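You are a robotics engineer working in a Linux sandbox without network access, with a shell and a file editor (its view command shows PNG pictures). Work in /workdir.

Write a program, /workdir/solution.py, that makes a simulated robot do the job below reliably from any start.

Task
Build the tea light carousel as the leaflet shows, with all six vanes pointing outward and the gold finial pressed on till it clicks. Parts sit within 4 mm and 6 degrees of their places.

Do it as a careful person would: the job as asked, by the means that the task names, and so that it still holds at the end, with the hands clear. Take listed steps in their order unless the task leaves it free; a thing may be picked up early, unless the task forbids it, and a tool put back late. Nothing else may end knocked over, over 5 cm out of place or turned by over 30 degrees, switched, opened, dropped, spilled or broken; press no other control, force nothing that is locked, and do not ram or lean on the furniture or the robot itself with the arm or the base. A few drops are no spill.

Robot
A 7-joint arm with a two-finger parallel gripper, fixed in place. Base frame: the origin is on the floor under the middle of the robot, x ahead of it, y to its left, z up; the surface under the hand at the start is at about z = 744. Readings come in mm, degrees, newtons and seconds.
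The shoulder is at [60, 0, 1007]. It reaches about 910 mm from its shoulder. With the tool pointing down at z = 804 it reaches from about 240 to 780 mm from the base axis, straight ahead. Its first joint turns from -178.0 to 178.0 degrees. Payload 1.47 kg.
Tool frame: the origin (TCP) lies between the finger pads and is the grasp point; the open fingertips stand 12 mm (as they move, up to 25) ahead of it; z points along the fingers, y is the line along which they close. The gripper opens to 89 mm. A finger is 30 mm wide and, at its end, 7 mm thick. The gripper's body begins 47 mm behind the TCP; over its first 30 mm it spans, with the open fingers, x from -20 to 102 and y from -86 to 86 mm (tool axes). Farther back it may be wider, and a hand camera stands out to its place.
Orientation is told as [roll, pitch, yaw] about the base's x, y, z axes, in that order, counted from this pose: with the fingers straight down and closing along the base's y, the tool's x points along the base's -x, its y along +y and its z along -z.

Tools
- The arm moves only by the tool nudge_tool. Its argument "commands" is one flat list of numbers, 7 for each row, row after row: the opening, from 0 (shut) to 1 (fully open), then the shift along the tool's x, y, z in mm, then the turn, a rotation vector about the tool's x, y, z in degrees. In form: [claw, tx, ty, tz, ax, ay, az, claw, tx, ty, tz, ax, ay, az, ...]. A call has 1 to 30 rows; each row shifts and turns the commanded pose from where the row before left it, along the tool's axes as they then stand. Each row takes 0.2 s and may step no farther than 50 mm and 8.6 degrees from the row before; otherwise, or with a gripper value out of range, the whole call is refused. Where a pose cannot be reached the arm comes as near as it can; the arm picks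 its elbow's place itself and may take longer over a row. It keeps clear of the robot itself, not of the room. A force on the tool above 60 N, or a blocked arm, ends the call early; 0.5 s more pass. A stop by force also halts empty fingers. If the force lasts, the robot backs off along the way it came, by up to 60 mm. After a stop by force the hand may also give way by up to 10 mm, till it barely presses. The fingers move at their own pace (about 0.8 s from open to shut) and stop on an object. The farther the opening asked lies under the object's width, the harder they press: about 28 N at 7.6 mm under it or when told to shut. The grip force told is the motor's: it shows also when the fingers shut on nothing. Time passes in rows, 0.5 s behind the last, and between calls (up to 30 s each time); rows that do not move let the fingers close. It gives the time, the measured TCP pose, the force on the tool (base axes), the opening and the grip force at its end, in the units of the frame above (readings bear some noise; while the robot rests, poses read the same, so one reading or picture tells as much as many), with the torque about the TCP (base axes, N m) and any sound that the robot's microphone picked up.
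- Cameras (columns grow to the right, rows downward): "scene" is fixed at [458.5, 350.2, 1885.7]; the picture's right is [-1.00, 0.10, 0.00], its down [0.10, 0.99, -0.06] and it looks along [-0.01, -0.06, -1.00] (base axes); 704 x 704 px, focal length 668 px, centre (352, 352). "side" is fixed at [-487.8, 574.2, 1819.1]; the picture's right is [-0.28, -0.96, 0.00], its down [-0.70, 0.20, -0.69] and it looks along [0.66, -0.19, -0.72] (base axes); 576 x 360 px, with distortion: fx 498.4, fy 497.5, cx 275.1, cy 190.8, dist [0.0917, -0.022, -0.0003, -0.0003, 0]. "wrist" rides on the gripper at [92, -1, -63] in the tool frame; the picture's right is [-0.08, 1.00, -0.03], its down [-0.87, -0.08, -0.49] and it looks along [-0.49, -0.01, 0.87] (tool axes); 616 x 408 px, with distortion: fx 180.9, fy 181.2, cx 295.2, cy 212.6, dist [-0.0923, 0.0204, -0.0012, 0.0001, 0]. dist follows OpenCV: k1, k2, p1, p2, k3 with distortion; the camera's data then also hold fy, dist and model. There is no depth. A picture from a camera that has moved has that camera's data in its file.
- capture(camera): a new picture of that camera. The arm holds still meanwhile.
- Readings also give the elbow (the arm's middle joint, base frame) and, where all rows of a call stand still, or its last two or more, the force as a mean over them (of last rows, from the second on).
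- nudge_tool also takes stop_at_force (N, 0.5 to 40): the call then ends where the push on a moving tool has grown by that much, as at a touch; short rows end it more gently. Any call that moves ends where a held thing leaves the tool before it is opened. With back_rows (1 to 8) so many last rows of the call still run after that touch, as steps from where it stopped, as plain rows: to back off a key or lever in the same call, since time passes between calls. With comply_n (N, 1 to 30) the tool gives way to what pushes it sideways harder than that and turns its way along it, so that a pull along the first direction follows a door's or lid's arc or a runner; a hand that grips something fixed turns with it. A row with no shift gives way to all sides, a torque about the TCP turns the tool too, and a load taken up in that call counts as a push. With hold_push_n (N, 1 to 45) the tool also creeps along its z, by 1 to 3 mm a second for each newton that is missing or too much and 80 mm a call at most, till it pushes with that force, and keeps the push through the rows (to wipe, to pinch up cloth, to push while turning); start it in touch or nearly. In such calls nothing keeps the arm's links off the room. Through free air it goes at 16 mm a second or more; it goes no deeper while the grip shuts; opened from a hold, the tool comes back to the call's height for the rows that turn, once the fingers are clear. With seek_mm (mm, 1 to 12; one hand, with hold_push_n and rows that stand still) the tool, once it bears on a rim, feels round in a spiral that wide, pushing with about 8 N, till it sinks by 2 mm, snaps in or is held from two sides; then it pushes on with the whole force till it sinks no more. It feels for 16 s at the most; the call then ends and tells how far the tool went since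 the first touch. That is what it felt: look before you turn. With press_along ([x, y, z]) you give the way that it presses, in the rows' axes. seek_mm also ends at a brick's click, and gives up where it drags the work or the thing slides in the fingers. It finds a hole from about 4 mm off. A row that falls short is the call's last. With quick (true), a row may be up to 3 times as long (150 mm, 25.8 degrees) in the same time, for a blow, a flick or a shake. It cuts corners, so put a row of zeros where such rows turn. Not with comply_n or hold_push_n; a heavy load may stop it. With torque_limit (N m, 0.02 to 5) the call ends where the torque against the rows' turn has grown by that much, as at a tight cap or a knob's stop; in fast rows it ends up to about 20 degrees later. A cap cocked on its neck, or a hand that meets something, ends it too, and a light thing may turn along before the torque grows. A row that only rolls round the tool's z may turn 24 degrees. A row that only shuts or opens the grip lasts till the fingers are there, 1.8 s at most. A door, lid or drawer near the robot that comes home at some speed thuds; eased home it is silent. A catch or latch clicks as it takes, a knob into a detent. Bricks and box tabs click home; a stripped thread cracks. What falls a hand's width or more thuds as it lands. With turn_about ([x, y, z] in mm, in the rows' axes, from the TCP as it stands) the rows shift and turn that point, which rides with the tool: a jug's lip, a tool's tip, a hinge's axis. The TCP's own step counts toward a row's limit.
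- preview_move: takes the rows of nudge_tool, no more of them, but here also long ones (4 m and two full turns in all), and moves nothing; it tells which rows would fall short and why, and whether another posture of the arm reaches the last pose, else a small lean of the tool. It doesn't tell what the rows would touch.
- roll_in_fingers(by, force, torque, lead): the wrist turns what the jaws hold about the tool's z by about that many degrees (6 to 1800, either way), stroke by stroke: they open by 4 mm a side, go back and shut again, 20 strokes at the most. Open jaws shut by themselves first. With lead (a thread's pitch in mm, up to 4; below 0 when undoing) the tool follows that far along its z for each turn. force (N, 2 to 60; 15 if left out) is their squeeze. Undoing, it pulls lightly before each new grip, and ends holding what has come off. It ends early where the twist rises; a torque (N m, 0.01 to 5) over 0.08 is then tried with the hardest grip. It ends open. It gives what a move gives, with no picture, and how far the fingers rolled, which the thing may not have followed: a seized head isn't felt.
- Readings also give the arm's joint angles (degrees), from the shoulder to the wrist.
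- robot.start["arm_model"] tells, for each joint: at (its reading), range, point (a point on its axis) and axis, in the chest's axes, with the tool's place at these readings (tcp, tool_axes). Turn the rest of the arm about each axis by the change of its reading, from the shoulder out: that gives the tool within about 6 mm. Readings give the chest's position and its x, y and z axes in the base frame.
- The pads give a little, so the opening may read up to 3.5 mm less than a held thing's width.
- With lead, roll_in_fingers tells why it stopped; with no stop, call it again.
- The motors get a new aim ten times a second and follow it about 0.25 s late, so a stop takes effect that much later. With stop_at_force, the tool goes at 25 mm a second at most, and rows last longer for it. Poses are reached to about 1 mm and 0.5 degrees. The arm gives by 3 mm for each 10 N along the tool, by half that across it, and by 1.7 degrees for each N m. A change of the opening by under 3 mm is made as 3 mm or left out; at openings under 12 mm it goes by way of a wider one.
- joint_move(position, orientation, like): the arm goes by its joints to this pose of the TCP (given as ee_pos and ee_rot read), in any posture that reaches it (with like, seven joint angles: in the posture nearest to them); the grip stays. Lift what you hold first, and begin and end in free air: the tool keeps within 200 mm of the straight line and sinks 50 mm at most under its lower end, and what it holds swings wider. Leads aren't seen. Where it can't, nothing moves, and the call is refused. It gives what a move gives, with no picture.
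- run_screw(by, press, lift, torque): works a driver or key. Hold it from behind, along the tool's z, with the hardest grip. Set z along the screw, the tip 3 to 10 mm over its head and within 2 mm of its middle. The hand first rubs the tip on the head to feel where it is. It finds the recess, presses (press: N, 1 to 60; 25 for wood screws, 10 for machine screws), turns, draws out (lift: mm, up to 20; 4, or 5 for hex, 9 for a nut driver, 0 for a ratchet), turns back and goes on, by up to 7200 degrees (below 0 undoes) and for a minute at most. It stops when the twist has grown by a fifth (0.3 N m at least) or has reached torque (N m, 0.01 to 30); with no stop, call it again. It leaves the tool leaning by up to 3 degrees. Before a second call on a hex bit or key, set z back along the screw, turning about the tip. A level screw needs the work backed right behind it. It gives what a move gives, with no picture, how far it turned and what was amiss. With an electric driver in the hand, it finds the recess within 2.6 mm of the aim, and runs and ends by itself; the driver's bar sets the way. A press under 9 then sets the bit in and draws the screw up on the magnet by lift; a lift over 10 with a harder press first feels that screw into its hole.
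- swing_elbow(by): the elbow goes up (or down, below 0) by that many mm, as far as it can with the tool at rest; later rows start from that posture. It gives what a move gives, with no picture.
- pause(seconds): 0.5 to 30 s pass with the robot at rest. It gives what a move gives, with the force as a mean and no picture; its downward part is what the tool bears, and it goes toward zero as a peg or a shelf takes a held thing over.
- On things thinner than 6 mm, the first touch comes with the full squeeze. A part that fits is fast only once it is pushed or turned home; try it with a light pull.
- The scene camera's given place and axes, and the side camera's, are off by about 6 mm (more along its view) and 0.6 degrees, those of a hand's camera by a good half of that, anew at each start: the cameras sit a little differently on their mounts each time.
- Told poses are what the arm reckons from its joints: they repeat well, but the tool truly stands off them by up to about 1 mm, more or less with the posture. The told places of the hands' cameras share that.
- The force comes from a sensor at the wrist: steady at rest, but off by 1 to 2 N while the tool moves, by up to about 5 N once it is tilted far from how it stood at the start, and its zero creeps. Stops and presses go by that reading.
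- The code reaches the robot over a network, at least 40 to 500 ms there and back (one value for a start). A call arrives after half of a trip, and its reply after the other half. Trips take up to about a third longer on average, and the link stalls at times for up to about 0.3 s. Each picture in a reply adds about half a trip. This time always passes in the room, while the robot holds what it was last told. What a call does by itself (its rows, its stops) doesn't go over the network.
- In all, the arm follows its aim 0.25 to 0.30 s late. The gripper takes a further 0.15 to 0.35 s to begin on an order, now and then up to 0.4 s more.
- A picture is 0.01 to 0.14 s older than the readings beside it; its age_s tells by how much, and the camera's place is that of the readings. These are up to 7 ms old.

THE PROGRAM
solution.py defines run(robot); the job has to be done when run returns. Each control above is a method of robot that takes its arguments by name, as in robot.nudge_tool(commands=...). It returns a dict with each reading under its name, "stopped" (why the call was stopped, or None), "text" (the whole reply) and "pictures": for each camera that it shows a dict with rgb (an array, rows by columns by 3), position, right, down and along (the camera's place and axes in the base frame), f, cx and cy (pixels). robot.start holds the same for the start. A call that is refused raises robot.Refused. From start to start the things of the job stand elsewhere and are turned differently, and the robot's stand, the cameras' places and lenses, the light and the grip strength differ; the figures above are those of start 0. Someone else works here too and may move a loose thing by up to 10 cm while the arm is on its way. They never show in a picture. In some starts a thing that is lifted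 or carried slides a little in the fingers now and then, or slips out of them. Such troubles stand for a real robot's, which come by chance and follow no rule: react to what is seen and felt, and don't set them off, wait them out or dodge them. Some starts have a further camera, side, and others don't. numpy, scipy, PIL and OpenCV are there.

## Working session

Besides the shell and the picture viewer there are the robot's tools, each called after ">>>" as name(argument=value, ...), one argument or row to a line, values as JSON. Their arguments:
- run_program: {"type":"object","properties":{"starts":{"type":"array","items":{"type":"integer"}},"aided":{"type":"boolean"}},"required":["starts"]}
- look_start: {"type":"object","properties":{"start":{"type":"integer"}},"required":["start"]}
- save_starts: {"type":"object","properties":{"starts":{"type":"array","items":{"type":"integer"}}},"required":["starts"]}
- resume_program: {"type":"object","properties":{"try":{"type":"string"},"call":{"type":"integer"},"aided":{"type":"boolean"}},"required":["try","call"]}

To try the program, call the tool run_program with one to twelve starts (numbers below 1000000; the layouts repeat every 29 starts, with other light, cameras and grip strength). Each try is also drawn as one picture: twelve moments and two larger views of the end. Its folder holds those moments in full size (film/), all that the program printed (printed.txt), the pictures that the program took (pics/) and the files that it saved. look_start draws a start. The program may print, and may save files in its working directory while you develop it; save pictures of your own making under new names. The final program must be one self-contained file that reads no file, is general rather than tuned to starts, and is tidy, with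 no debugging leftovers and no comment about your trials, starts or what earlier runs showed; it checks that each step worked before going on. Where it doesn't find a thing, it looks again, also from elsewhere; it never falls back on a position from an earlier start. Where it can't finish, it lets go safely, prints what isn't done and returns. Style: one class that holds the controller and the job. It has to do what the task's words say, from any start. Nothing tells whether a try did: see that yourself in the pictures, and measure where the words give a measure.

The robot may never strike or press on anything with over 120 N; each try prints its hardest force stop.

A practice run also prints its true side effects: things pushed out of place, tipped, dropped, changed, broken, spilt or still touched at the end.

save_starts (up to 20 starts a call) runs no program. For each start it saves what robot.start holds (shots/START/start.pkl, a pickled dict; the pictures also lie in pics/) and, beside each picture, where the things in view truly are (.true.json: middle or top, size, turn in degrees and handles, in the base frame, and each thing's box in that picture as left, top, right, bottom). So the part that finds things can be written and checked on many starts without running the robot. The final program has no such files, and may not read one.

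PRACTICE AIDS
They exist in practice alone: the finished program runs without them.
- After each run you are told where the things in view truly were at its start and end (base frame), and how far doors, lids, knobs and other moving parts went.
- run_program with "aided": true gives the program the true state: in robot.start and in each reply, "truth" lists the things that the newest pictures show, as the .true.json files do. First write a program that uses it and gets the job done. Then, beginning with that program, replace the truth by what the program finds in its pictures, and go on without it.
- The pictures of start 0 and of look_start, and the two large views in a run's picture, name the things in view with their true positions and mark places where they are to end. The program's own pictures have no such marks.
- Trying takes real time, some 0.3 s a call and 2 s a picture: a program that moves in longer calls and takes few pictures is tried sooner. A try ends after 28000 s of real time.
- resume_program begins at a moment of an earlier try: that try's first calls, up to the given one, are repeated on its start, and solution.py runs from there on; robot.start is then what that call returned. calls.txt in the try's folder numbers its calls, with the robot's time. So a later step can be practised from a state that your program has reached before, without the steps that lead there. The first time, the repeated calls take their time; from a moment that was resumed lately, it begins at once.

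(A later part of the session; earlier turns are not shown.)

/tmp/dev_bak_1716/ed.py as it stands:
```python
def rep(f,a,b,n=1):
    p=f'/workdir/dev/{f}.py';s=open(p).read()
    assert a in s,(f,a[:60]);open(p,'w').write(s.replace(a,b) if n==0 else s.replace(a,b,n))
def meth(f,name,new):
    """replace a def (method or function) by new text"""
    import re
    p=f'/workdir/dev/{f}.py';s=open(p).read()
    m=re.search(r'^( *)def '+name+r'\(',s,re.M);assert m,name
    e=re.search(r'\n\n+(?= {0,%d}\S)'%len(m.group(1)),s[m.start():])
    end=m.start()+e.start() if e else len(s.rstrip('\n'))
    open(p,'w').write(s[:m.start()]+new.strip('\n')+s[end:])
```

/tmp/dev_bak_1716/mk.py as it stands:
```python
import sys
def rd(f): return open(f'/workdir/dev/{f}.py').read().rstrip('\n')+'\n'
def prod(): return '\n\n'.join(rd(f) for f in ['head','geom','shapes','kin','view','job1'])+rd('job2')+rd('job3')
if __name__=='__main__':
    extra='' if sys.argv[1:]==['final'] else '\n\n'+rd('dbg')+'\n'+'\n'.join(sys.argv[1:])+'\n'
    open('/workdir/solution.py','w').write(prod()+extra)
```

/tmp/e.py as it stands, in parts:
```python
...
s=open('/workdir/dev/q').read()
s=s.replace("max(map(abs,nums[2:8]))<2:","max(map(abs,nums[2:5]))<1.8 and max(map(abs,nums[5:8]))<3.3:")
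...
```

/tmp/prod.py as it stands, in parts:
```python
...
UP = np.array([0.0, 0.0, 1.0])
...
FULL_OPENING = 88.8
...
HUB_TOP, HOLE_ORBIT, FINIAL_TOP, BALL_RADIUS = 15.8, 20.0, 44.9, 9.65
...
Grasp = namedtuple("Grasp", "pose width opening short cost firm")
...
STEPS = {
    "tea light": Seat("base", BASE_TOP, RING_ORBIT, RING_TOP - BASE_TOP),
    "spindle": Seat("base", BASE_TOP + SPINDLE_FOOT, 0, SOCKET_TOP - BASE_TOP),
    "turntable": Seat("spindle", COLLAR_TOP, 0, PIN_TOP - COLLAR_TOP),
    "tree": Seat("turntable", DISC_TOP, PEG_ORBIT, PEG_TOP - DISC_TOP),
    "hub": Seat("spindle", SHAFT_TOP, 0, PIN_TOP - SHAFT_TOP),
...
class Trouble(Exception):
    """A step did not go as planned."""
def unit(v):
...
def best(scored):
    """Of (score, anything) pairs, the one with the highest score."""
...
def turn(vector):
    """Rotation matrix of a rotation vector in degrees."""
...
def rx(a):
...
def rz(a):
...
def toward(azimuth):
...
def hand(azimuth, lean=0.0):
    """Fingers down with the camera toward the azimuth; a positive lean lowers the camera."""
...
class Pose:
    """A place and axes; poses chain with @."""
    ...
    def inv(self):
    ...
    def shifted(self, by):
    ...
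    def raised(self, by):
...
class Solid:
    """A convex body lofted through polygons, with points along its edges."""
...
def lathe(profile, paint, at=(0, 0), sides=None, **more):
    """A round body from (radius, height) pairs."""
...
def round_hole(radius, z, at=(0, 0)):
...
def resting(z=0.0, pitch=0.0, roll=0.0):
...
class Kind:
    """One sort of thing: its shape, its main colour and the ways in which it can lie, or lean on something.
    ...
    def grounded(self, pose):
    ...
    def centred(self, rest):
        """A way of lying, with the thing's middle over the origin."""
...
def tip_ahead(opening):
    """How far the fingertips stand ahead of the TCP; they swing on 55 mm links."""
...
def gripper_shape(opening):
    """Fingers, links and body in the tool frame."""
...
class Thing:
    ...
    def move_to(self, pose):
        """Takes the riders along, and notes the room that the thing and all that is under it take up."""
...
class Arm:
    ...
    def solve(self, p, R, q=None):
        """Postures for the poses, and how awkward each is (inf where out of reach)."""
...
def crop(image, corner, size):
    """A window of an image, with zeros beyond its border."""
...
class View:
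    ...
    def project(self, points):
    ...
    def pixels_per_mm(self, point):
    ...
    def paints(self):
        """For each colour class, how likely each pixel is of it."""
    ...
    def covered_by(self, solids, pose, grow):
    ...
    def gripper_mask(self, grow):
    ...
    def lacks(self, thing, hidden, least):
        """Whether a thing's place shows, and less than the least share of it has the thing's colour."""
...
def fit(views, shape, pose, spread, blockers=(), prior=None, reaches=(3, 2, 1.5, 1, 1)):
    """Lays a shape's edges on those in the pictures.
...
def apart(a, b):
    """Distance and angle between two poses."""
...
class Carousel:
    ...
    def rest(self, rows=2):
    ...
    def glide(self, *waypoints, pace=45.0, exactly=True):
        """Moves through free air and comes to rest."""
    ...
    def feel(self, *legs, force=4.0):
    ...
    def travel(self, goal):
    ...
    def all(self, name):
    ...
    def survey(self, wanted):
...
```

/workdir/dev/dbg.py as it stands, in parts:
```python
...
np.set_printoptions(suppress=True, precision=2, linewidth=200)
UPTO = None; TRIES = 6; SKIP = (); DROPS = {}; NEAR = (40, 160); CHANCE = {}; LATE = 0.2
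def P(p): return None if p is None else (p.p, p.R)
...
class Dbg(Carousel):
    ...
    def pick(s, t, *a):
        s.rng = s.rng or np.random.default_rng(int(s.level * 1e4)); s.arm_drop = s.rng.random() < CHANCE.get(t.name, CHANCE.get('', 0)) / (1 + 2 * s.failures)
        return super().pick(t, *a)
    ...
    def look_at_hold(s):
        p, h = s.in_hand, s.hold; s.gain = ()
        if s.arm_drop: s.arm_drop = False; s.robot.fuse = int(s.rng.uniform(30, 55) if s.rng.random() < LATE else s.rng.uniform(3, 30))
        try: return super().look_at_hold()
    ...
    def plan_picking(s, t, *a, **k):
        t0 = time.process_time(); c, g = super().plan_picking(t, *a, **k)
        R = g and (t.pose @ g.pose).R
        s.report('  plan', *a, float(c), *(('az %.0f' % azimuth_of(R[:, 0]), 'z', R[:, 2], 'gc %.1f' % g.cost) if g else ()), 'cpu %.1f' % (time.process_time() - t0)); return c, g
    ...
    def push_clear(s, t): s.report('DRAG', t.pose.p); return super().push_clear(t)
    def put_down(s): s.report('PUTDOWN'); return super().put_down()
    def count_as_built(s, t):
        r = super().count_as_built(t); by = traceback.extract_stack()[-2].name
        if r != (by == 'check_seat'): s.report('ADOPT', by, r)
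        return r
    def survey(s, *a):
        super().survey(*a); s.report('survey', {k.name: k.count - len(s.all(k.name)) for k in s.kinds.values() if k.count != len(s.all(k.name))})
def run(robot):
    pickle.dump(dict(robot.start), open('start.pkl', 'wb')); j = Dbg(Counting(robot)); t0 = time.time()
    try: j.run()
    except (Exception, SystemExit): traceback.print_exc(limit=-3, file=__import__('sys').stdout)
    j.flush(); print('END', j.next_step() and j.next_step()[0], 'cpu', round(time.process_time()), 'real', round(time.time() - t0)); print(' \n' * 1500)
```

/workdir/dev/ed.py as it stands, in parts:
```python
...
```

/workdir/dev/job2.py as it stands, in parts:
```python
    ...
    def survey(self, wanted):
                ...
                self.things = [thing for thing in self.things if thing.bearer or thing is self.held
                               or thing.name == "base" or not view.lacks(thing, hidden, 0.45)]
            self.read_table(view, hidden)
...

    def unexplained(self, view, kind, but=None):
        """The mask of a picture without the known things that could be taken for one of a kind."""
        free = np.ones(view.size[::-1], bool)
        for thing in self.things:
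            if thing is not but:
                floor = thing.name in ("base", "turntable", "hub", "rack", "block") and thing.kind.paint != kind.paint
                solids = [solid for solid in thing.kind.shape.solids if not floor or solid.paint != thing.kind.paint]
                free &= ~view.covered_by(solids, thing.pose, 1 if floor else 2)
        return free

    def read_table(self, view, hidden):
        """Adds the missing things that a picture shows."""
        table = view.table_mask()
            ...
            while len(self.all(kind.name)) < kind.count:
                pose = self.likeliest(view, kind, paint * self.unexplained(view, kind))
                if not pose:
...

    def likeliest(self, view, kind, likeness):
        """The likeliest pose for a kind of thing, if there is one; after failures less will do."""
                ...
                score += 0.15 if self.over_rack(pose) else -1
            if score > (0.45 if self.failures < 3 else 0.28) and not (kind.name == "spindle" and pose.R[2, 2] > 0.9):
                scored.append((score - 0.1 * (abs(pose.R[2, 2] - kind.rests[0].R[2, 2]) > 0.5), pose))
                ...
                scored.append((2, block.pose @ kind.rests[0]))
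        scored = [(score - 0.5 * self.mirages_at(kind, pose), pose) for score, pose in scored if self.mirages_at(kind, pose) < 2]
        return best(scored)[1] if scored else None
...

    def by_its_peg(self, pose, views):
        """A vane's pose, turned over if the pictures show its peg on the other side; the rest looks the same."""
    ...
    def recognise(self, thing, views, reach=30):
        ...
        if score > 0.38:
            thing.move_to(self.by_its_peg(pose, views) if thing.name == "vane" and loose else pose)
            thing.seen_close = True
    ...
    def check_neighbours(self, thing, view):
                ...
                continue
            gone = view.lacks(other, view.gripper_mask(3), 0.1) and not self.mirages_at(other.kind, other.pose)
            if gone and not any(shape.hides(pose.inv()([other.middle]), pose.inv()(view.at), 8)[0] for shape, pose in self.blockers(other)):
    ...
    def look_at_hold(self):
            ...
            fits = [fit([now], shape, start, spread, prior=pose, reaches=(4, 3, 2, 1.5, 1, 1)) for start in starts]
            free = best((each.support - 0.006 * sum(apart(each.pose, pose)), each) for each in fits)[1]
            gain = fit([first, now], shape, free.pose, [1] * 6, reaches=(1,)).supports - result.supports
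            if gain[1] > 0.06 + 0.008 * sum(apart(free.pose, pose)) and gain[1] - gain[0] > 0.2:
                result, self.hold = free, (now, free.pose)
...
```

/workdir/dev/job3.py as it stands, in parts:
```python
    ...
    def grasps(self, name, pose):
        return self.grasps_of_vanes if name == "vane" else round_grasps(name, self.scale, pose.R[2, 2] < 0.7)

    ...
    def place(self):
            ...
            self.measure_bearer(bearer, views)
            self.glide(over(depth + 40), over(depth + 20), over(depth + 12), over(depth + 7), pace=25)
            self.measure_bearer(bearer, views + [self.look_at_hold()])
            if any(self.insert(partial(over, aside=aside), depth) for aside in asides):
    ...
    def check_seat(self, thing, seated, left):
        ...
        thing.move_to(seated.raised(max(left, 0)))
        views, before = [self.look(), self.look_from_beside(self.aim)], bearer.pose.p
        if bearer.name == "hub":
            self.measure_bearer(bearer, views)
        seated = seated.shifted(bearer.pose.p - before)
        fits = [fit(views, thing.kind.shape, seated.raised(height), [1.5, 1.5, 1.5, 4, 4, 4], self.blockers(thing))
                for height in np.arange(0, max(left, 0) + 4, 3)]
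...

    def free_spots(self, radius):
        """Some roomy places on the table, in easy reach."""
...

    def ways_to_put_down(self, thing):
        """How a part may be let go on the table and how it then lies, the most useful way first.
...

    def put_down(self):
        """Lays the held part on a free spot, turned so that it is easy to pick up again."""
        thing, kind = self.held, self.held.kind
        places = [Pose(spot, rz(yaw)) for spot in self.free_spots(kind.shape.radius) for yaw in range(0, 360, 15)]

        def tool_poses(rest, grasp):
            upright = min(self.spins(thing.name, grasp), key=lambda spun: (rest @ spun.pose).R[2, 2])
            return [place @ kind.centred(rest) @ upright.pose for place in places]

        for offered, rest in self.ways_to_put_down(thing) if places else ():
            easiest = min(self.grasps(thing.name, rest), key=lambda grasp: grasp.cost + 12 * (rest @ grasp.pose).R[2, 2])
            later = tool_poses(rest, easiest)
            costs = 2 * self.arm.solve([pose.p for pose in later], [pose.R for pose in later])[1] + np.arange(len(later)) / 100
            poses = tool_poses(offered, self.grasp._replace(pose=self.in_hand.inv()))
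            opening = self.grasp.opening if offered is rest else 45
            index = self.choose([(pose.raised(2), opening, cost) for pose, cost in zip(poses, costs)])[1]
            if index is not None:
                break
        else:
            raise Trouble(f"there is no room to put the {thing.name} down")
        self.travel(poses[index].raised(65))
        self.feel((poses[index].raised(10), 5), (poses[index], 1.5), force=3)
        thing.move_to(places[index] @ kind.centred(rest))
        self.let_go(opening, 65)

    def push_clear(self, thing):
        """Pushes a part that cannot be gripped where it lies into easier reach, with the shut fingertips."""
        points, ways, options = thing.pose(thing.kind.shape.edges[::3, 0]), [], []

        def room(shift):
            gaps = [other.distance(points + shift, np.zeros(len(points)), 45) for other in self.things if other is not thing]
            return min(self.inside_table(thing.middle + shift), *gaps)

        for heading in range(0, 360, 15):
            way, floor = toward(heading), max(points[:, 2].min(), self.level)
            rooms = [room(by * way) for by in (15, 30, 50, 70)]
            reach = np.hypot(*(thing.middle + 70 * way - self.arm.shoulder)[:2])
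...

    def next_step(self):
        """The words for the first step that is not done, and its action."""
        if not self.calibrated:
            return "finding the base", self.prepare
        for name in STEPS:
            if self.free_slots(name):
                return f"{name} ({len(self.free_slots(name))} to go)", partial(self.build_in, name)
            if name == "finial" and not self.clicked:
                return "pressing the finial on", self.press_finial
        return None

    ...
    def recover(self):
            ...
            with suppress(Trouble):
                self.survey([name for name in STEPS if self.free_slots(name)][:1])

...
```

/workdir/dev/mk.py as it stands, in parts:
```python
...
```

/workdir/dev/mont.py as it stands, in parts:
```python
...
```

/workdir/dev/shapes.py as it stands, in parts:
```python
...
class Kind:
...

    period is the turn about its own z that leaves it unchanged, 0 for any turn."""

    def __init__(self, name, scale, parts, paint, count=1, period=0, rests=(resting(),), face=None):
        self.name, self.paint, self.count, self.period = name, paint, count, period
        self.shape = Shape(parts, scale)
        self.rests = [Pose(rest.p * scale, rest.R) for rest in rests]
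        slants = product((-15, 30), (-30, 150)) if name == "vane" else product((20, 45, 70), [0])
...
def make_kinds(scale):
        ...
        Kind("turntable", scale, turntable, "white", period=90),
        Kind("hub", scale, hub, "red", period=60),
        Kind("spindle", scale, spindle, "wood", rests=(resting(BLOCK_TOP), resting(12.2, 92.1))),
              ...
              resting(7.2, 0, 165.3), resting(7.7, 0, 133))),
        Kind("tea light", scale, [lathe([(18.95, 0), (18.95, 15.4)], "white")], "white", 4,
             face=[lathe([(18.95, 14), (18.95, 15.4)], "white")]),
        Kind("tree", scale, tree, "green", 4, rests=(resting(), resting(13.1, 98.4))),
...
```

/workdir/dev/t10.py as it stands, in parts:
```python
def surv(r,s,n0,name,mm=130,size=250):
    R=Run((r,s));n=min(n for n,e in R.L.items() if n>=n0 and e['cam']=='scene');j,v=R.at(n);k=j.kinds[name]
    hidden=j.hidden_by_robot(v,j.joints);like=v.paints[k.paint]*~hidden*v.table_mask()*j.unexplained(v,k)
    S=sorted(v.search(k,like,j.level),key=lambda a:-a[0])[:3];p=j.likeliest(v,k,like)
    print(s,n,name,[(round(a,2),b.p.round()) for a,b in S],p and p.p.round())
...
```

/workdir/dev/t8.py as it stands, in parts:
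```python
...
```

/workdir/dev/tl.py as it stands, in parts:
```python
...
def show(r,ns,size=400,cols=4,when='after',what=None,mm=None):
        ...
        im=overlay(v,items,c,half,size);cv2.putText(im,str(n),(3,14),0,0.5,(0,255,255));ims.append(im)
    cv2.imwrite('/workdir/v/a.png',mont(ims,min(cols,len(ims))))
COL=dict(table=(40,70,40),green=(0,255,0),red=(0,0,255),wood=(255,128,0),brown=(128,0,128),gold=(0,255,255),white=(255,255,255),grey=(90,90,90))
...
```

```bash
cd /workdir; cp -r dev /tmp/dev_024; python3 - <<'E'
exec(open('dev/ed.py').read())
# seats and masks
meth('view','lacks','''
    def share(self, kind, pose, hidden):
        """The share of a thing's outline that has its colour; nan where the place does not show."""
        mask, corner = self.outline(kind.face, pose)
        shown = mask & (crop((~hidden).astype(np.uint8), corner, mask.shape[::-1]) > 0)
        paint = crop(self.paints[kind.paint], corner, mask.shape[::-1])
        return paint[shown].mean() if shown.sum() > 0.5 * mask.sum() else np.nan

    def is_plain(self, solids, pose):
        """Whether the picture is smooth where some small bodies ought to show; None if they are out of sight."""
        logs = np.log(self.rgb.mean(2) + 4)
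        detail = np.abs(cv2.GaussianBlur(logs, (0, 0), 0.9) - cv2.GaussianBlur(logs, (0, 0), 2.0))
        mask = self.covered_by(solids, pose, 0)
        shown = mask & ~self.gripper_mask(4)
        return detail[shown].max() < 0.033 if shown.sum() > 0.9 * mask.sum() else None
''')
rep('job2','not view.lacks(thing, hidden, 0.45)]','not view.share(thing.kind, thing.pose, hidden) < 0.45]')
rep('job2','view.lacks(other, view.gripper_mask(3), 0.1) and','view.share(other.kind, other.pose, view.gripper_mask(3)) < 0.1 and')
meth('job2','unexplained','''
    def unexplained(self, view, kind, but=None):
        """The mask of a picture without the known things that could be taken for one of a kind."""
        free = np.ones(view.size[::-1], bool)
        for thing in self.things:
            solids, grow = thing.kind.shape.solids, 2
            if thing.name in ("base", "turntable", "hub", "rack", "block") and thing.kind.paint != kind.paint:
                solids, grow = [solid for solid in solids if {solid.paint, kind.paint} <= {"gold", "wood"}], 1
            if thing is not but:
                free &= ~view.covered_by(solids, thing.pose, grow)
        return free
''')
rep('job2','pose = self.likeliest(view, kind, paint * self.unexplained(view, kind))','pose = self.likeliest(view, kind, paint * self.unexplained(view, kind), hidden)')
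rep('job2','def likeliest(self, view, kind, likeness):','def likeliest(self, view, kind, likeness, hidden):')
rep('job2','''        scored = [(score - 0.5 * self.mirages_at''','''        if self.calibrated and kind.name == self.next_part():
            seats = [self.seat_pose(kind.name, slot) for slot in self.free_slots(kind.name)]
            scored += [(0.5, seat) for seat in seats if view.share(kind, seat, hidden) > 0.65]
        scored = [(score - 0.5 * self.mirages_at''')
rep('job3','''    def next_step(self):''','''    def next_part(self):
        return next(filter(self.free_slots, STEPS), None)

    def next_step(self):''')
meth('job3','next_step','''
    def next_step(self):
        """The words for the first step that is not done, and its action."""
        if not self.calibrated:
            return "finding the base", self.prepare
        if not self.free_slots("finial") and not self.clicked:
            return "pressing the finial on", self.press_finial
        name = self.next_part()
        return name and (f"{name} ({len(self.free_slots(name))} to go)", partial(self.build_in, name))
''')
rep('job3','self.survey([name for name in STEPS if self.free_slots(name)][:1])','self.survey([self.next_part() or "base"])')
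# spindle slide
rep('job2','''            free = best((each.support - 0.006 * sum(apart(each.pose, pose)), each) for each in fits)[1]
''','''            for slid in range(6, 49, 6) if self.held.name == "spindle" else ():
                spread[:3, :3], spread[4, 4] = pose.R * [0.7, 0.7, 4], 0.7
                fits.append(fit([now], shape, result.pose @ Pose(-slid * UP), spread, reaches=(4, 3, 2, 1.5, 1, 1)))
            changes = [(each, min(sum(apart(each.pose, pose)), 12)) for each in fits]
            free, change = max(changes, key=lambda pair: pair[0].support - 0.006 * pair[1])
''')
rep('job2','0.06 + 0.008 * sum(apart(free.pose, pose)) and','0.06 + 0.008 * change and')
# felt descent
rep('job3','''            self.glide(over(depth + 40), over(depth + 20), over(depth + 12), over(depth + 7), pace=25)
''','''            self.glide(over(depth + 40), pace=25)
            if not self.feel((over(depth + 7), 5), force=6):
                raise Trouble(f"the {thing.name} met something over its seat")
''')
# upside down
rep('shapes','''    period is the turn about its own z that leaves it unchanged, 0 for any turn."""

    def __init__(self, name, scale, parts, paint, count=1, period=0, rests=(resting(),), face=None):''','''    period is the turn about its own z that leaves it unchanged, 0 for any turn; signs tell its top from its bottom."""

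    def __init__(self, name, scale, parts, paint, count=1, period=0, rests=(resting(),), face=None, signs=()):''')
rep('shapes','''        self.rests = [Pose''','''        self.signs = [Solid(sign.rings * scale, sign.paint) for sign in signs]
        self.rests = [Pose''')
rep('shapes','Kind("hub", scale, hub, "red", period=60),','Kind("hub", scale, hub, "red", period=60, rests=(resting(), resting(28.5, 90)),\n             signs=[round_hole(2.5, HUB_TOP, at) for at in HOLE_ORBIT * toward(np.arange(0, 360, 60))]),')
rep('shapes','''"white", 4,
             face=[lathe([(18.95, 14), (18.95, 15.4)], "white")]),''','''"white", 4, rests=(resting(), resting(18.95, 90)),
             face=[lathe([(18.95, 14), (18.95, 15.4)], "white")], signs=[lathe([(2, 15), (2, 19)], "grey")]),''')
meth('shapes','round_grasps','''
def round_grasps(name, scale, upright):
    """Grasps across a round part whose axis has that upward share, with the tool leaning in the part's x-z plane.

    Those off the middle of the pads, or less deep, only serve to fetch the part from a tight spot."""
    radius, low, along, play = {"tea light": (18.95, 5.6, 13, 12), "spindle": (7, 114, 100, 14),
                                "turntable": (13, 7.6, 16, 12), "tree": (10.95, 2.8, 7, 10),
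                                "hub": (28.5, 3.5, 13, 10), "finial": (9.95, 6, 10, 10)}[name]
    width, grasps, lying, inverted = 2 * radius * scale, [], abs(upright) < 0.7, upright <= -0.7
    leans = ((45, 53, 61, 75, 90, 105, 120) if lying else (56, 62) if inverted else (34, 40) if name == "turntable"
             else (0, 10, 18, 26, 34))
    for lean, (aside, back) in product(sorted({*leans, *np.negative(leans)}), ((0, 0), (10, 0), (-10, 0), (0, 4.5))):
        R, usual = hand(0, lean), not (aside or back)
        reach, sink = 15 * np.abs(R[[0, 2], 0])
        if lying:
            tip = [np.sign(lean) * max(reach + 2.2 - width / 2, -9), 0, along * scale]
        else:
            beyond = 9 if inverted else 0 if aside else 1 if name == "turntable" else 5
            tip = [-np.sign(lean) * beyond, 0, low * scale + sink]
        short = max(1.2 * (name == "tea light"), 1.8 + sink - tip[2])
        pose = Pose(tip, R) @ Pose([aside, 0, -tip_ahead(width) - min(back, radius - 5.5)])
        grasps.append(Grasp(resting(HUB_TOP * scale, 180) @ pose if inverted else pose, width, width + (play if usual else 7), short,
                            (lean / 45) ** 2 + 0.2 * (lean < 0) + 5 * (not usual), usual and abs(lean) < 65 and not inverted))
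    return grasps
''')
rep('job3','round_grasps(name, self.scale, pose.R[2, 2] < 0.7)','round_grasps(name, self.scale, pose.R[2, 2])')
meth('job2','by_its_peg','''
    def which_way_up(self, kind, pose, views):
        """A part's pose, turned over if its wick or holes do not show, or if its peg shows on the other side."""
        def wood_at_peg(pose):
            stem, peg, blade = kind.shape.solids
            masks = [view.covered_by([peg], pose, 0) & ~view.covered_by([stem, blade], pose, 1) for view in views]
            return sum((view.paints["wood"][mask & ~view.gripper_mask(2)] - 0.25).sum() for view, mask in zip(views, masks))

        if kind.name == "vane":
            turned = pose @ Pose(R=rx(180))
            return turned if wood_at_peg(turned) > wood_at_peg(pose) + 12 and self.sunk(turned(kind.shape.corners)) < 6 else pose
        if not kind.signs:
            return pose
        toward_eye, away = sorted((pose, pose @ resting(2 * kind.shape.middle[2], 180)), key=lambda each: -each.inv()(views[-1].at)[2])
        votes = [view.is_plain(kind.signs, toward_eye) for view in views if unit(toward_eye.inv()(view.at))[2] > 0.35]
        return toward_eye if False in votes else away if True in votes else pose
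''')
rep('job2','self.by_its_peg(pose, views) if thing.name == "vane" and loose else pose','self.which_way_up(kind, pose, views) if loose and len(views) > 1 else pose')
# putting down
meth('job3','free_spots','''
    def room_around(self, thing, points):
        """How far points are from the table's edge and from all other things, up to 100 mm."""
        gaps = [other.distance(points, np.zeros(len(points)), 100) for other in self.things if other is not thing]
        return min(self.inside_table(points.mean(0)) - 20, *gaps)

    def free_spots(self):
        """Some roomy places on the table, in easy reach."""
        scored = []
        for azimuth, distance in product(range(-110, 111, 4), range(340, 601, 30)):
            spot = (self.arm.shoulder + distance * toward(azimuth)) * [1, 1, 0] + self.level * UP
            room = self.room_around(self.held, spot[None])
            if room > 40:
                scored.append((abs(distance - 480) / 6 + np.linalg.norm(spot - self.tool.p) / 25 - room, spot))
        spots = []
        for _, spot in sorted(scored, key=lambda each: each[0]):
            if all(np.linalg.norm(spot - other) > 60 for other in spots):
                spots.append(spot)
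        return spots[:6]
''')
meth('job3','ways_to_put_down','''
    def ways_to_put_down(self, kind):
        """How a part may be let go on the table and how it then lies, the most useful way first.

        A vane that is held from below is stood on its blade's end, from where it tips onto its peg;
        a spindle that is held from its end is leant over as far as the hand allows."""
        rests = [rest for rest in kind.rests if kind.grounded(rest).p[2] > rest.p[2] - 3]
        plain = [(rest, rest) for rest in sorted(rests, key=lambda rest: -rest.R[2, 2])]
        pitches, roll = {"vane": ((35, 42, 50, 58, 66, 72), -30), "spindle": ((80, 70, 60, 50), 0)}.get(kind.name, ((), 0))
        return plain[:2] + [(kind.grounded(resting(0, pitch, roll)), rests[0]) for pitch in pitches] + plain[2:]
''')
rep('job3','''        places = [Pose(spot, rz(yaw)) for spot in self.free_spots(kind.shape.radius) for yaw in range(0, 360, 15)]
''','''        ways = self.ways_to_put_down(kind)
        outline = kind.centred(ways[-1][1])(kind.shape.edges[::7, 0])
        places = [Pose(spot, rz(yaw)) for spot in self.free_spots() for yaw in range(0, 360, 15)]
        places = [place for place in places if self.room_around(thing, place(outline)) > 15]
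''')
rep('job3','in self.ways_to_put_down(thing) if places','in ways if places')
rep('job3','''
        def room(shift):
            gaps = [other.distance(points + shift, np.zeros(len(points)), 45) for other in self.things if other is not thing]
            return min(self.inside_table(thing.middle + shift), *gaps)

        for heading''','''        for heading''')
rep('job3','rooms = [room(by * way) for by','rooms = [min(self.room_around(thing, points + by * way), 45) for by')
rep('t10','j.likeliest(v,k,like)','j.likeliest(v,k,like,hidden)')
rep('t10','k=j.kinds[name]','k=j.kinds[name];j.calibrated=True')
E
dev/x "
for k in make_kinds(1).values(): print(k.name,[round(r.p[2]-k.grounded(r).p[2],1) for r in k.rests])
exec(open('dev/t10.py').read())
[surv(24,*a) for a in [(29,262,'turntable'),(30,182,'tea light'),(31,67,'tea light'),(37,145,'tea light')]]
exec(open('dev/t8.py').read())
R=Run((24,30))
for n in [n for n,e in R.L.items() if e['by']=='approach'][:4]: rec(24,30,n,'tea light')
R=Run((24,31));print([(n,e['by']) for n,e in R.L.items() if 572<n<590 or 972<n<990 or 488<n<497])
"; dev/w 24 31 950 988
```

```text
leaflet [np.float64(0.0)]
base [np.float64(0.0)]
rack [np.float64(0.0), np.float64(-0.0)]
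block [np.float64(0.0)]
turntable [np.float64(0.0)]
hub [np.float64(0.0), np.float64(0.0)]
spindle [np.float64(6.0), np.float64(-0.0)]
vane [np.float64(-0.0), np.float64(-0.1), np.float64(12.5), np.float64(-0.4), np.float64(0.1), np.float64(-0.3)]
tea light [np.float64(0.0), np.float64(0.0)]
tree [np.float64(0.0), np.float64(-0.1)]
finial [np.float64(0.0), np.float64(0.0)]
29 269 turntable [(0.42, array([397., 240., 744.]))] [404. 240. 803.]
30 188 tea light [(0.88, array([424.,  56., 742.]))] [424.  56. 742.]
31 74 tea light [(0.88, array([546., -30., 744.])), (0.59, array([550., -32., 762.]))] [546. -30. 744.]
37 152 tea light [(0.77, array([338., 260., 732.])), (0.62, array([325., 241., 750.])), (0.18, array([429., 274., 750.]))] [338. 260. 732.]
30 29 True 0.87 [ 298.41 -191.44    0.01] tilt 0 0.3s
30 32 True 0.88 [ 298.4  -191.45    0.01] tilt 0 0.4s
30 52 True 0.7 [479.85 -38.42  15.14] tilt 180 0.5s
30 90 True 0.79 [ 420.85 -274.94   -0.01] tilt 0 0.5s
[(492, 'check_seat'), (495, 'look_from_beside'), (574, 'look_at_hold'), (578, 'check_seat'), (581, 'look_from_beside'), (584, 'look_from_beside'), (588, 'approach'), (974, 'look_at_hold'), (983, 'look_from_beside'), (986, 'approach'), (989, 'overviews')]
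950 feel True off [ 0.25 -0.46 0.34] F [0.2, -0.1, 1.0]
951 fingers 0.0 6.9 21.8 F [0.3, -0.3, 1.0]
953 PUTDOWN
958 feel True off [-0.06 -0.79 0.51] F [-0.3, -0.4, 0.8]
959 fingers 12.72 12.9 0.1 F [-0.2, -0.4, 0.9]
960 ===== vane
960 plan True inf cpu 0.0
960 plan False 24.23 az -165 z [-0.07 0.25 -0.97] gc 22.4 cpu 0.2
969 recognise vane {} True 0.88 [ 423. -319. 751.] [-0.38 -0.74 0.07] -0.97
969 plan True inf cpu 0.0
969 plan False 23.9 az -164 z [-0.07 0.24 -0.97] gc 22.4 cpu 0.2
972 feel True off [-0.34 0.24 0.15] F [0.1, -0.4, 1.2]
973 fingers 0.0 10.6 22.0 F [0.2, -0.6, 1.5]
975 PUTDOWN
978 feel False off [-0.13 0.02 0.5 ] F [0.1, -0.4, 1.4]
979 fingers 17.3 17.2 0.1 F [-0.1, -0.3, 0.9]
980 ===== vane
980 plan True inf cpu 0.0
980 plan False 23.85 az -135 z [-0.18 0.18 -0.97] gc 22.4 cpu 0.2
! 985 ['heard: thud'] [0.1, -0.3, 0.9]
986 recognise vane {} False 0.31 [ 426. -366. 751.] [0. 0. 0.] -0.97
vane (1 to go): a vane is not where it was seen.
987 feel True off [-0.16 0.08 0.61] F [0.0, 0.2, 0.9]
```

```bash
cd /workdir; cat >> dev/tl.py <<'E'
def near(specs,size=380,cols=4):
    """specs: (run,start,n,name,mm[,when]): the thing of that name nearest the fingers"""
    ims=[]
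    for r,s,n,name,mm,*w in specs:
        R=Run((r,s));j,v=R.at(n,w[0] if w else 'after');tool=U(R.L[n]['before']['tool']);v.robot=[(gripper_shape(round(R.L[n]['before']['width'])),tool)]
        if j.held: j.held.move_to(tool@j.in_hand)
        t=min(j.all(name),key=lambda t:np.linalg.norm(t.middle-tool([0,0,60]))) if name else None;pt=t.middle if t else tool([0,0,40])
        im=overlay(v,[(x.kind.shape,x.pose) for x in j.things]+v.robot,v.project(pt),min(mm*v.pixels_per_mm(pt),300),size);cv2.putText(im,f'{s} {n}',(3,14),0,0.5,(0,255,255));ims.append(im)
    cv2.imwrite('/workdir/v/a.png',mont(ims,min(cols,len(ims))))
E
dev/x "near([(24,31,974,'vane',70),(24,31,983,None,110),(24,31,986,None,110),(24,31,492,'tree',60),(24,31,574,'tree',60),(24,31,578,'tree',60),(24,31,581,'tree',60),(24,31,588,'turntable',80)])"
```

```text
(no output)
```

View /workdir/v/a.png

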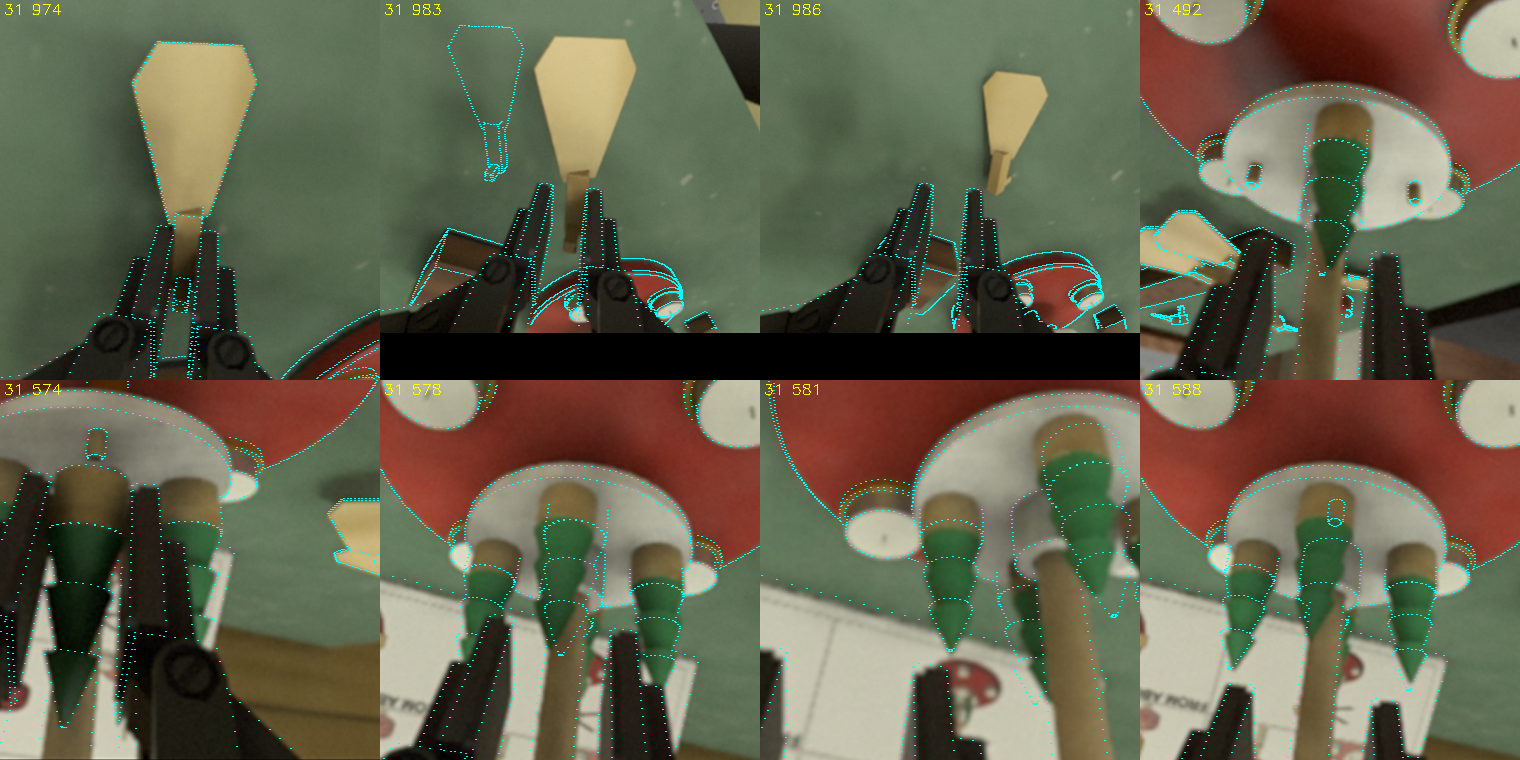

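```bash
cd /workdir; python3 - <<'E'
exec(open('dev/ed.py').read())
rep('job3','''        views, before = [self.look(), self.look_from_beside(self.aim)], bearer.pose.p
        if bearer.name == "hub":
            self.measure_bearer(bearer, views)
        seated = seated.shifted(bearer.pose.p - before)
''','''        views = [self.look(), self.look_from_beside(self.aim)]
        if bearer.name in ("turntable", "hub"):
            self.measure_bearer(bearer, views)
            seats = [self.seat_pose(thing.name, slot) for slot in self.free_slots(thing.name)]
            seated = min(seats, key=lambda seat: apart(seat, thing.pose)[0])
''')
E
dev/x "
R=Run((24,31));j,v=R.at(969,'after');t=j.loose('vane')[0];print(t.pose.p-j.level*UP,Rotation.from_matrix(t.pose.R).as_euler('ZYX',degrees=True))
for g in j.grasps_of_vanes:
    if g.pose.R[2,2]>0 and g.cost<20:
        p=t.pose@g.pose;q,a=j.arm.solve(p.p,p.R);G=j.gaps(p,q[0],g.opening,t);k=G.argmin();print(round(g.cost,1),a,round(G.min(),1),(['table']+[x.name for x in j.things if x is not t])[k],round(G[0],1),end='; ')
"
```

```text
[ 422.85 -318.97    6.94] [-164.07   -0.01  165.3 ]
10.2 [0.52] -2.3 block 2.9; 8.1 [0.52] -3.2 block 1.9; 6.6 [0.52] -4.2 block 1.0; 5.6 [0.52] -5.2 block 0.0; 10.2 [0.57] -15.1 block 2.8; 8.0 [0.57] -16.1 block 1.8; 6.8 [0.57] -17.0 block 0.8; 5.9 [0.57] -18.0 block -0.1; 5.2 [0.57] -19.0 block -1.1; 9.8 [0.62] -25.6 vane 2.8; 8.1 [0.62] -26.0 vane 1.9; 7.0 [0.62] -26.7 block 0.9; 6.2 [0.62] -27.7 block -0.1; 5.6 [0.62] -28.2 block -1.0; 5.2 [0.62] -28.9 block -2.0; 11.7 [0.64] -6.4 vane 4.6; 9.1 [0.64] -7.3 vane 3.6; 7.5 [0.64] -8.2 vane 2.6; 6.4 [0.64] -9.1 vane 1.6; 11.5 [0.68] -11.4 vane 4.5; 9.1 [0.68] -12.2 block 3.5; 7.7 [0.68] -13.2 block 2.5; 6.5 [0.68] -14.2 block 1.5; 5.9 [0.68] -15.2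 block 0.5; 11.3 [0.72] -23.2 block 4.5; 9.1 [0.72] -24.2 block 3.5; 7.7 [0.72] -25.2 block 2.5; 6.8 [0.72] -25.3 block 1.5; 6.2 [0.72] -25.3 block 0.5; 5.8 [0.72] -26.1 block -0.4; 
```

```bash
cd /workdir; python3 - <<'E'
exec(open('dev/ed.py').read())
meth('job3','put_down','''
    def put_down(self):
        """Lays the held part on a free spot, turned so that it is easy to pick up again."""
        thing, kind, opening = self.held, self.held.kind, min(self.grasp.width + 34, FULL_OPENING)
        ways = self.ways_to_put_down(kind)
        outline = kind.centred(ways[-1][1])(kind.shape.edges[::7, 0])
        places = [Pose(spot, rz(yaw)) for spot in self.free_spots() for yaw in range(0, 360, 15)]
        places = [place for place in places if self.room_around(thing, place(outline)) > 15]

        def tool_poses(rest, grasp):
            upright = min(self.spins(thing.name, grasp), key=lambda spun: (rest @ spun.pose).R[2, 2])
            return [(place @ kind.centred(rest) @ upright.pose).raised(2) for place in places]

        for offered, rest in ways if places else ():
            easiest = min(self.grasps(thing.name, rest), key=lambda grasp: grasp.cost + 12 * tool_poses(rest, grasp)[0].R[2, 2])
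            later, poses = tool_poses(rest, easiest), tool_poses(offered, self.grasp._replace(pose=self.in_hand.inv()))
            costs = self.arm.solve([pose.p for pose in later], [pose.R for pose in later])[1] + np.arange(len(later)) / 100
            index = self.choose([(pose, opening, cost) for pose, cost in zip(poses, costs)],
                                further=lambda index: self.choose([(later[index], easiest.opening + 10, 0)])[0])[1]
            if index is not None:
                break
        else:
            raise Trouble(f"there is no room to put the {thing.name} down")
        self.travel(poses[index].raised(65))
        self.feel((poses[index].raised(8), 5), (poses[index].raised(-2), 1.5), force=3)
        thing.move_to(places[index] @ kind.centred(rest))
        self.let_go(opening, 65)
''')
rep('dbg',"LATE = 0.2","LATE = 0.2; FLIP = {}; FUSE = {}")
rep('dbg',"s.rng.uniform(3, 30))","s.rng.uniform(*FUSE.get(s.held.name, (3, 30))))")
rep('dbg','''    def put_down(s): s.report('PUTDOWN'); return super().put_down()
''','''    def put_down(s):
        s.report('PUTDOWN'); t = s.held
        try: super().put_down()
        except Trouble as e: print('   pd:', e); raise
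        if FLIP.get(t.name) and t.pose.R[2, 2] > 0.9: FLIP[t.name] = 0; s.report('FLIPPED')
    def which_way_up(s, k, p, v):
        r = super().which_way_up(k, p, v)
        if FLIP.get(k.name): r = r @ resting(2 * k.shape.middle[2], 180) if any(w.is_plain(k.signs, q) is not None for w in v for q in (p, p @ resting(15, 180)) if unit(q.inv()(w.at))[2] > 0.35) else p
        if apart(r, p)[1] > 90: s.report('OTHERWAY', k.name, float(r.R[2, 2]))
        return r
''')
rep('dbg','''c, g = super().plan_picking(t, *a, **k)
''','''c, g = (np.inf, None) if FLIP.get(t.name) and a[0] else super().plan_picking(t, *a, **k)
''')
rep('dbg',"s.arm_drop = s.rng.random() <","s.arm_drop = not FLIP.get(t.name) and s.rng.random() <")
rep('dbg',"/ (1 + 2 * s.failures)","/ (1 + 4 * s.failures)")
E
cat dev/t3.py | head -20; dev/x "exec(open('dev/t3.py').read())" | tail -25
```

```text
exec(open('/workdir/dev/tl.py').read())
import time
from multiprocessing import Pool
class R: pass
def one(i):
    r=R();r.start=pickle.load(open(f'shots/{i}/start.pkl','rb'));j=Carousel(r);v=View(r.start['pictures']['scene'])
    hid=j.hidden_by_robot(v,j.joints);j.read_table(v,hid);found=j.things
    return [(t.name,t.pose.p,t.pose.R) for t in found],({k.name:k.count-len(j.all(k.name)) for k in j.kinds.values() if k.count!=len(j.all(k.name))},[(t.name,round(float(t.pose.R[2,2]),2)) for t in found if t.pose.R[2,2]<0.7 and t.name!='finial' or t.name=='finial' and t.pose.R[2,2]>0.5])
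I=sorted(int(d) for d in os.listdir('shots'))
with Pool() as p: res=p.map(one,I)
for i,(w,m) in zip(I,res):
    if m[0] or m[1]: print(i,*m)
pickle.dump({i:w for i,(w,m) in zip(I,res)},open('/tmp/t3.pkl','wb'))
11 {'base': 1, 'rack': 1, 'turntable': 1, 'spindle': 1, 'vane': 2} [('hub', -0.0), ('finial', 1.0)]
12 {'base': 1, 'rack': 1, 'vane': 4} []
13 {'base': 1, 'turntable': 1, 'vane': 2} [('rack', 0.0), ('tea light', 0.0)]
14 {'vane': 2} []
15 {'hub': 1, 'tea light': 3, 'tree': 2} []
16 {'base': 1, 'block': 1, 'tea light': 2, 'tree': 2} [('spindle', -0.04), ('vane', 0.17)]
17 {'base': 1, 'turntable': 1, 'vane': 1, 'finial': 1} [('hub', -0.0), ('tea light', -0.0)]
18 {'turntable': 1} [('tea light', -0.0)]
19 {'base': 1, 'block': 1, 'turntable': 1, 'vane': 3, 'tree': 2} [('hub', -0.0), ('spindle', -0.04)]
31 {'tea light': 2, 'tree': 1, 'finial': 1} [('tea light', 0.0)]
32 {'base': 1, 'vane': 1, 'tree': 1} []
33 {'turntable': 1} []
34 {'vane': 2} []
35 {'rack': 1, 'turntable': 1, 'vane': 2, 'finial': 1} []
36 {'vane': 1} []
38 {'tea light': 1, 'tree': 1} [('finial', 1.0)]
39 {'turntable': 1} []
41 {'vane': 2} []
42 {'hub': 1, 'tree': 2} [('rack', 0.0), ('tea light', -0.0)]
43 {'tea light': 1} []
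44 {'vane': 1} []
45 {'rack': 1, 'tree': 2} []
46 {'base': 1, 'block': 1, 'vane': 2, 'tea light': 2, 'tree': 1} [('spindle', -0.04)]
47 {'rack': 1, 'turntable': 1, 'vane': 2} [('vane', 0.17)]
48 {'vane': 2} []
```

```bash
cd /workdir; python3 - <<'E'
exec(open('dev/ed.py').read())
rep('job2','''            if score > (0.45 if''','''            if kind.signs and pose.R[2, 2] < 0.5:
                score -= 0.35
            if score > (0.45 if''')
E
python3 dev/mk.py "CHANCE={'tea light':0.25,'spindle':1,'hub':0.6,'turntable':0.8};FUSE={'spindle':(3,45)};FLIP={'tea light':1,'hub':1};SKIP=('tree',);UPTO='finial';TRIES=10"
```

```text
(no output)
```

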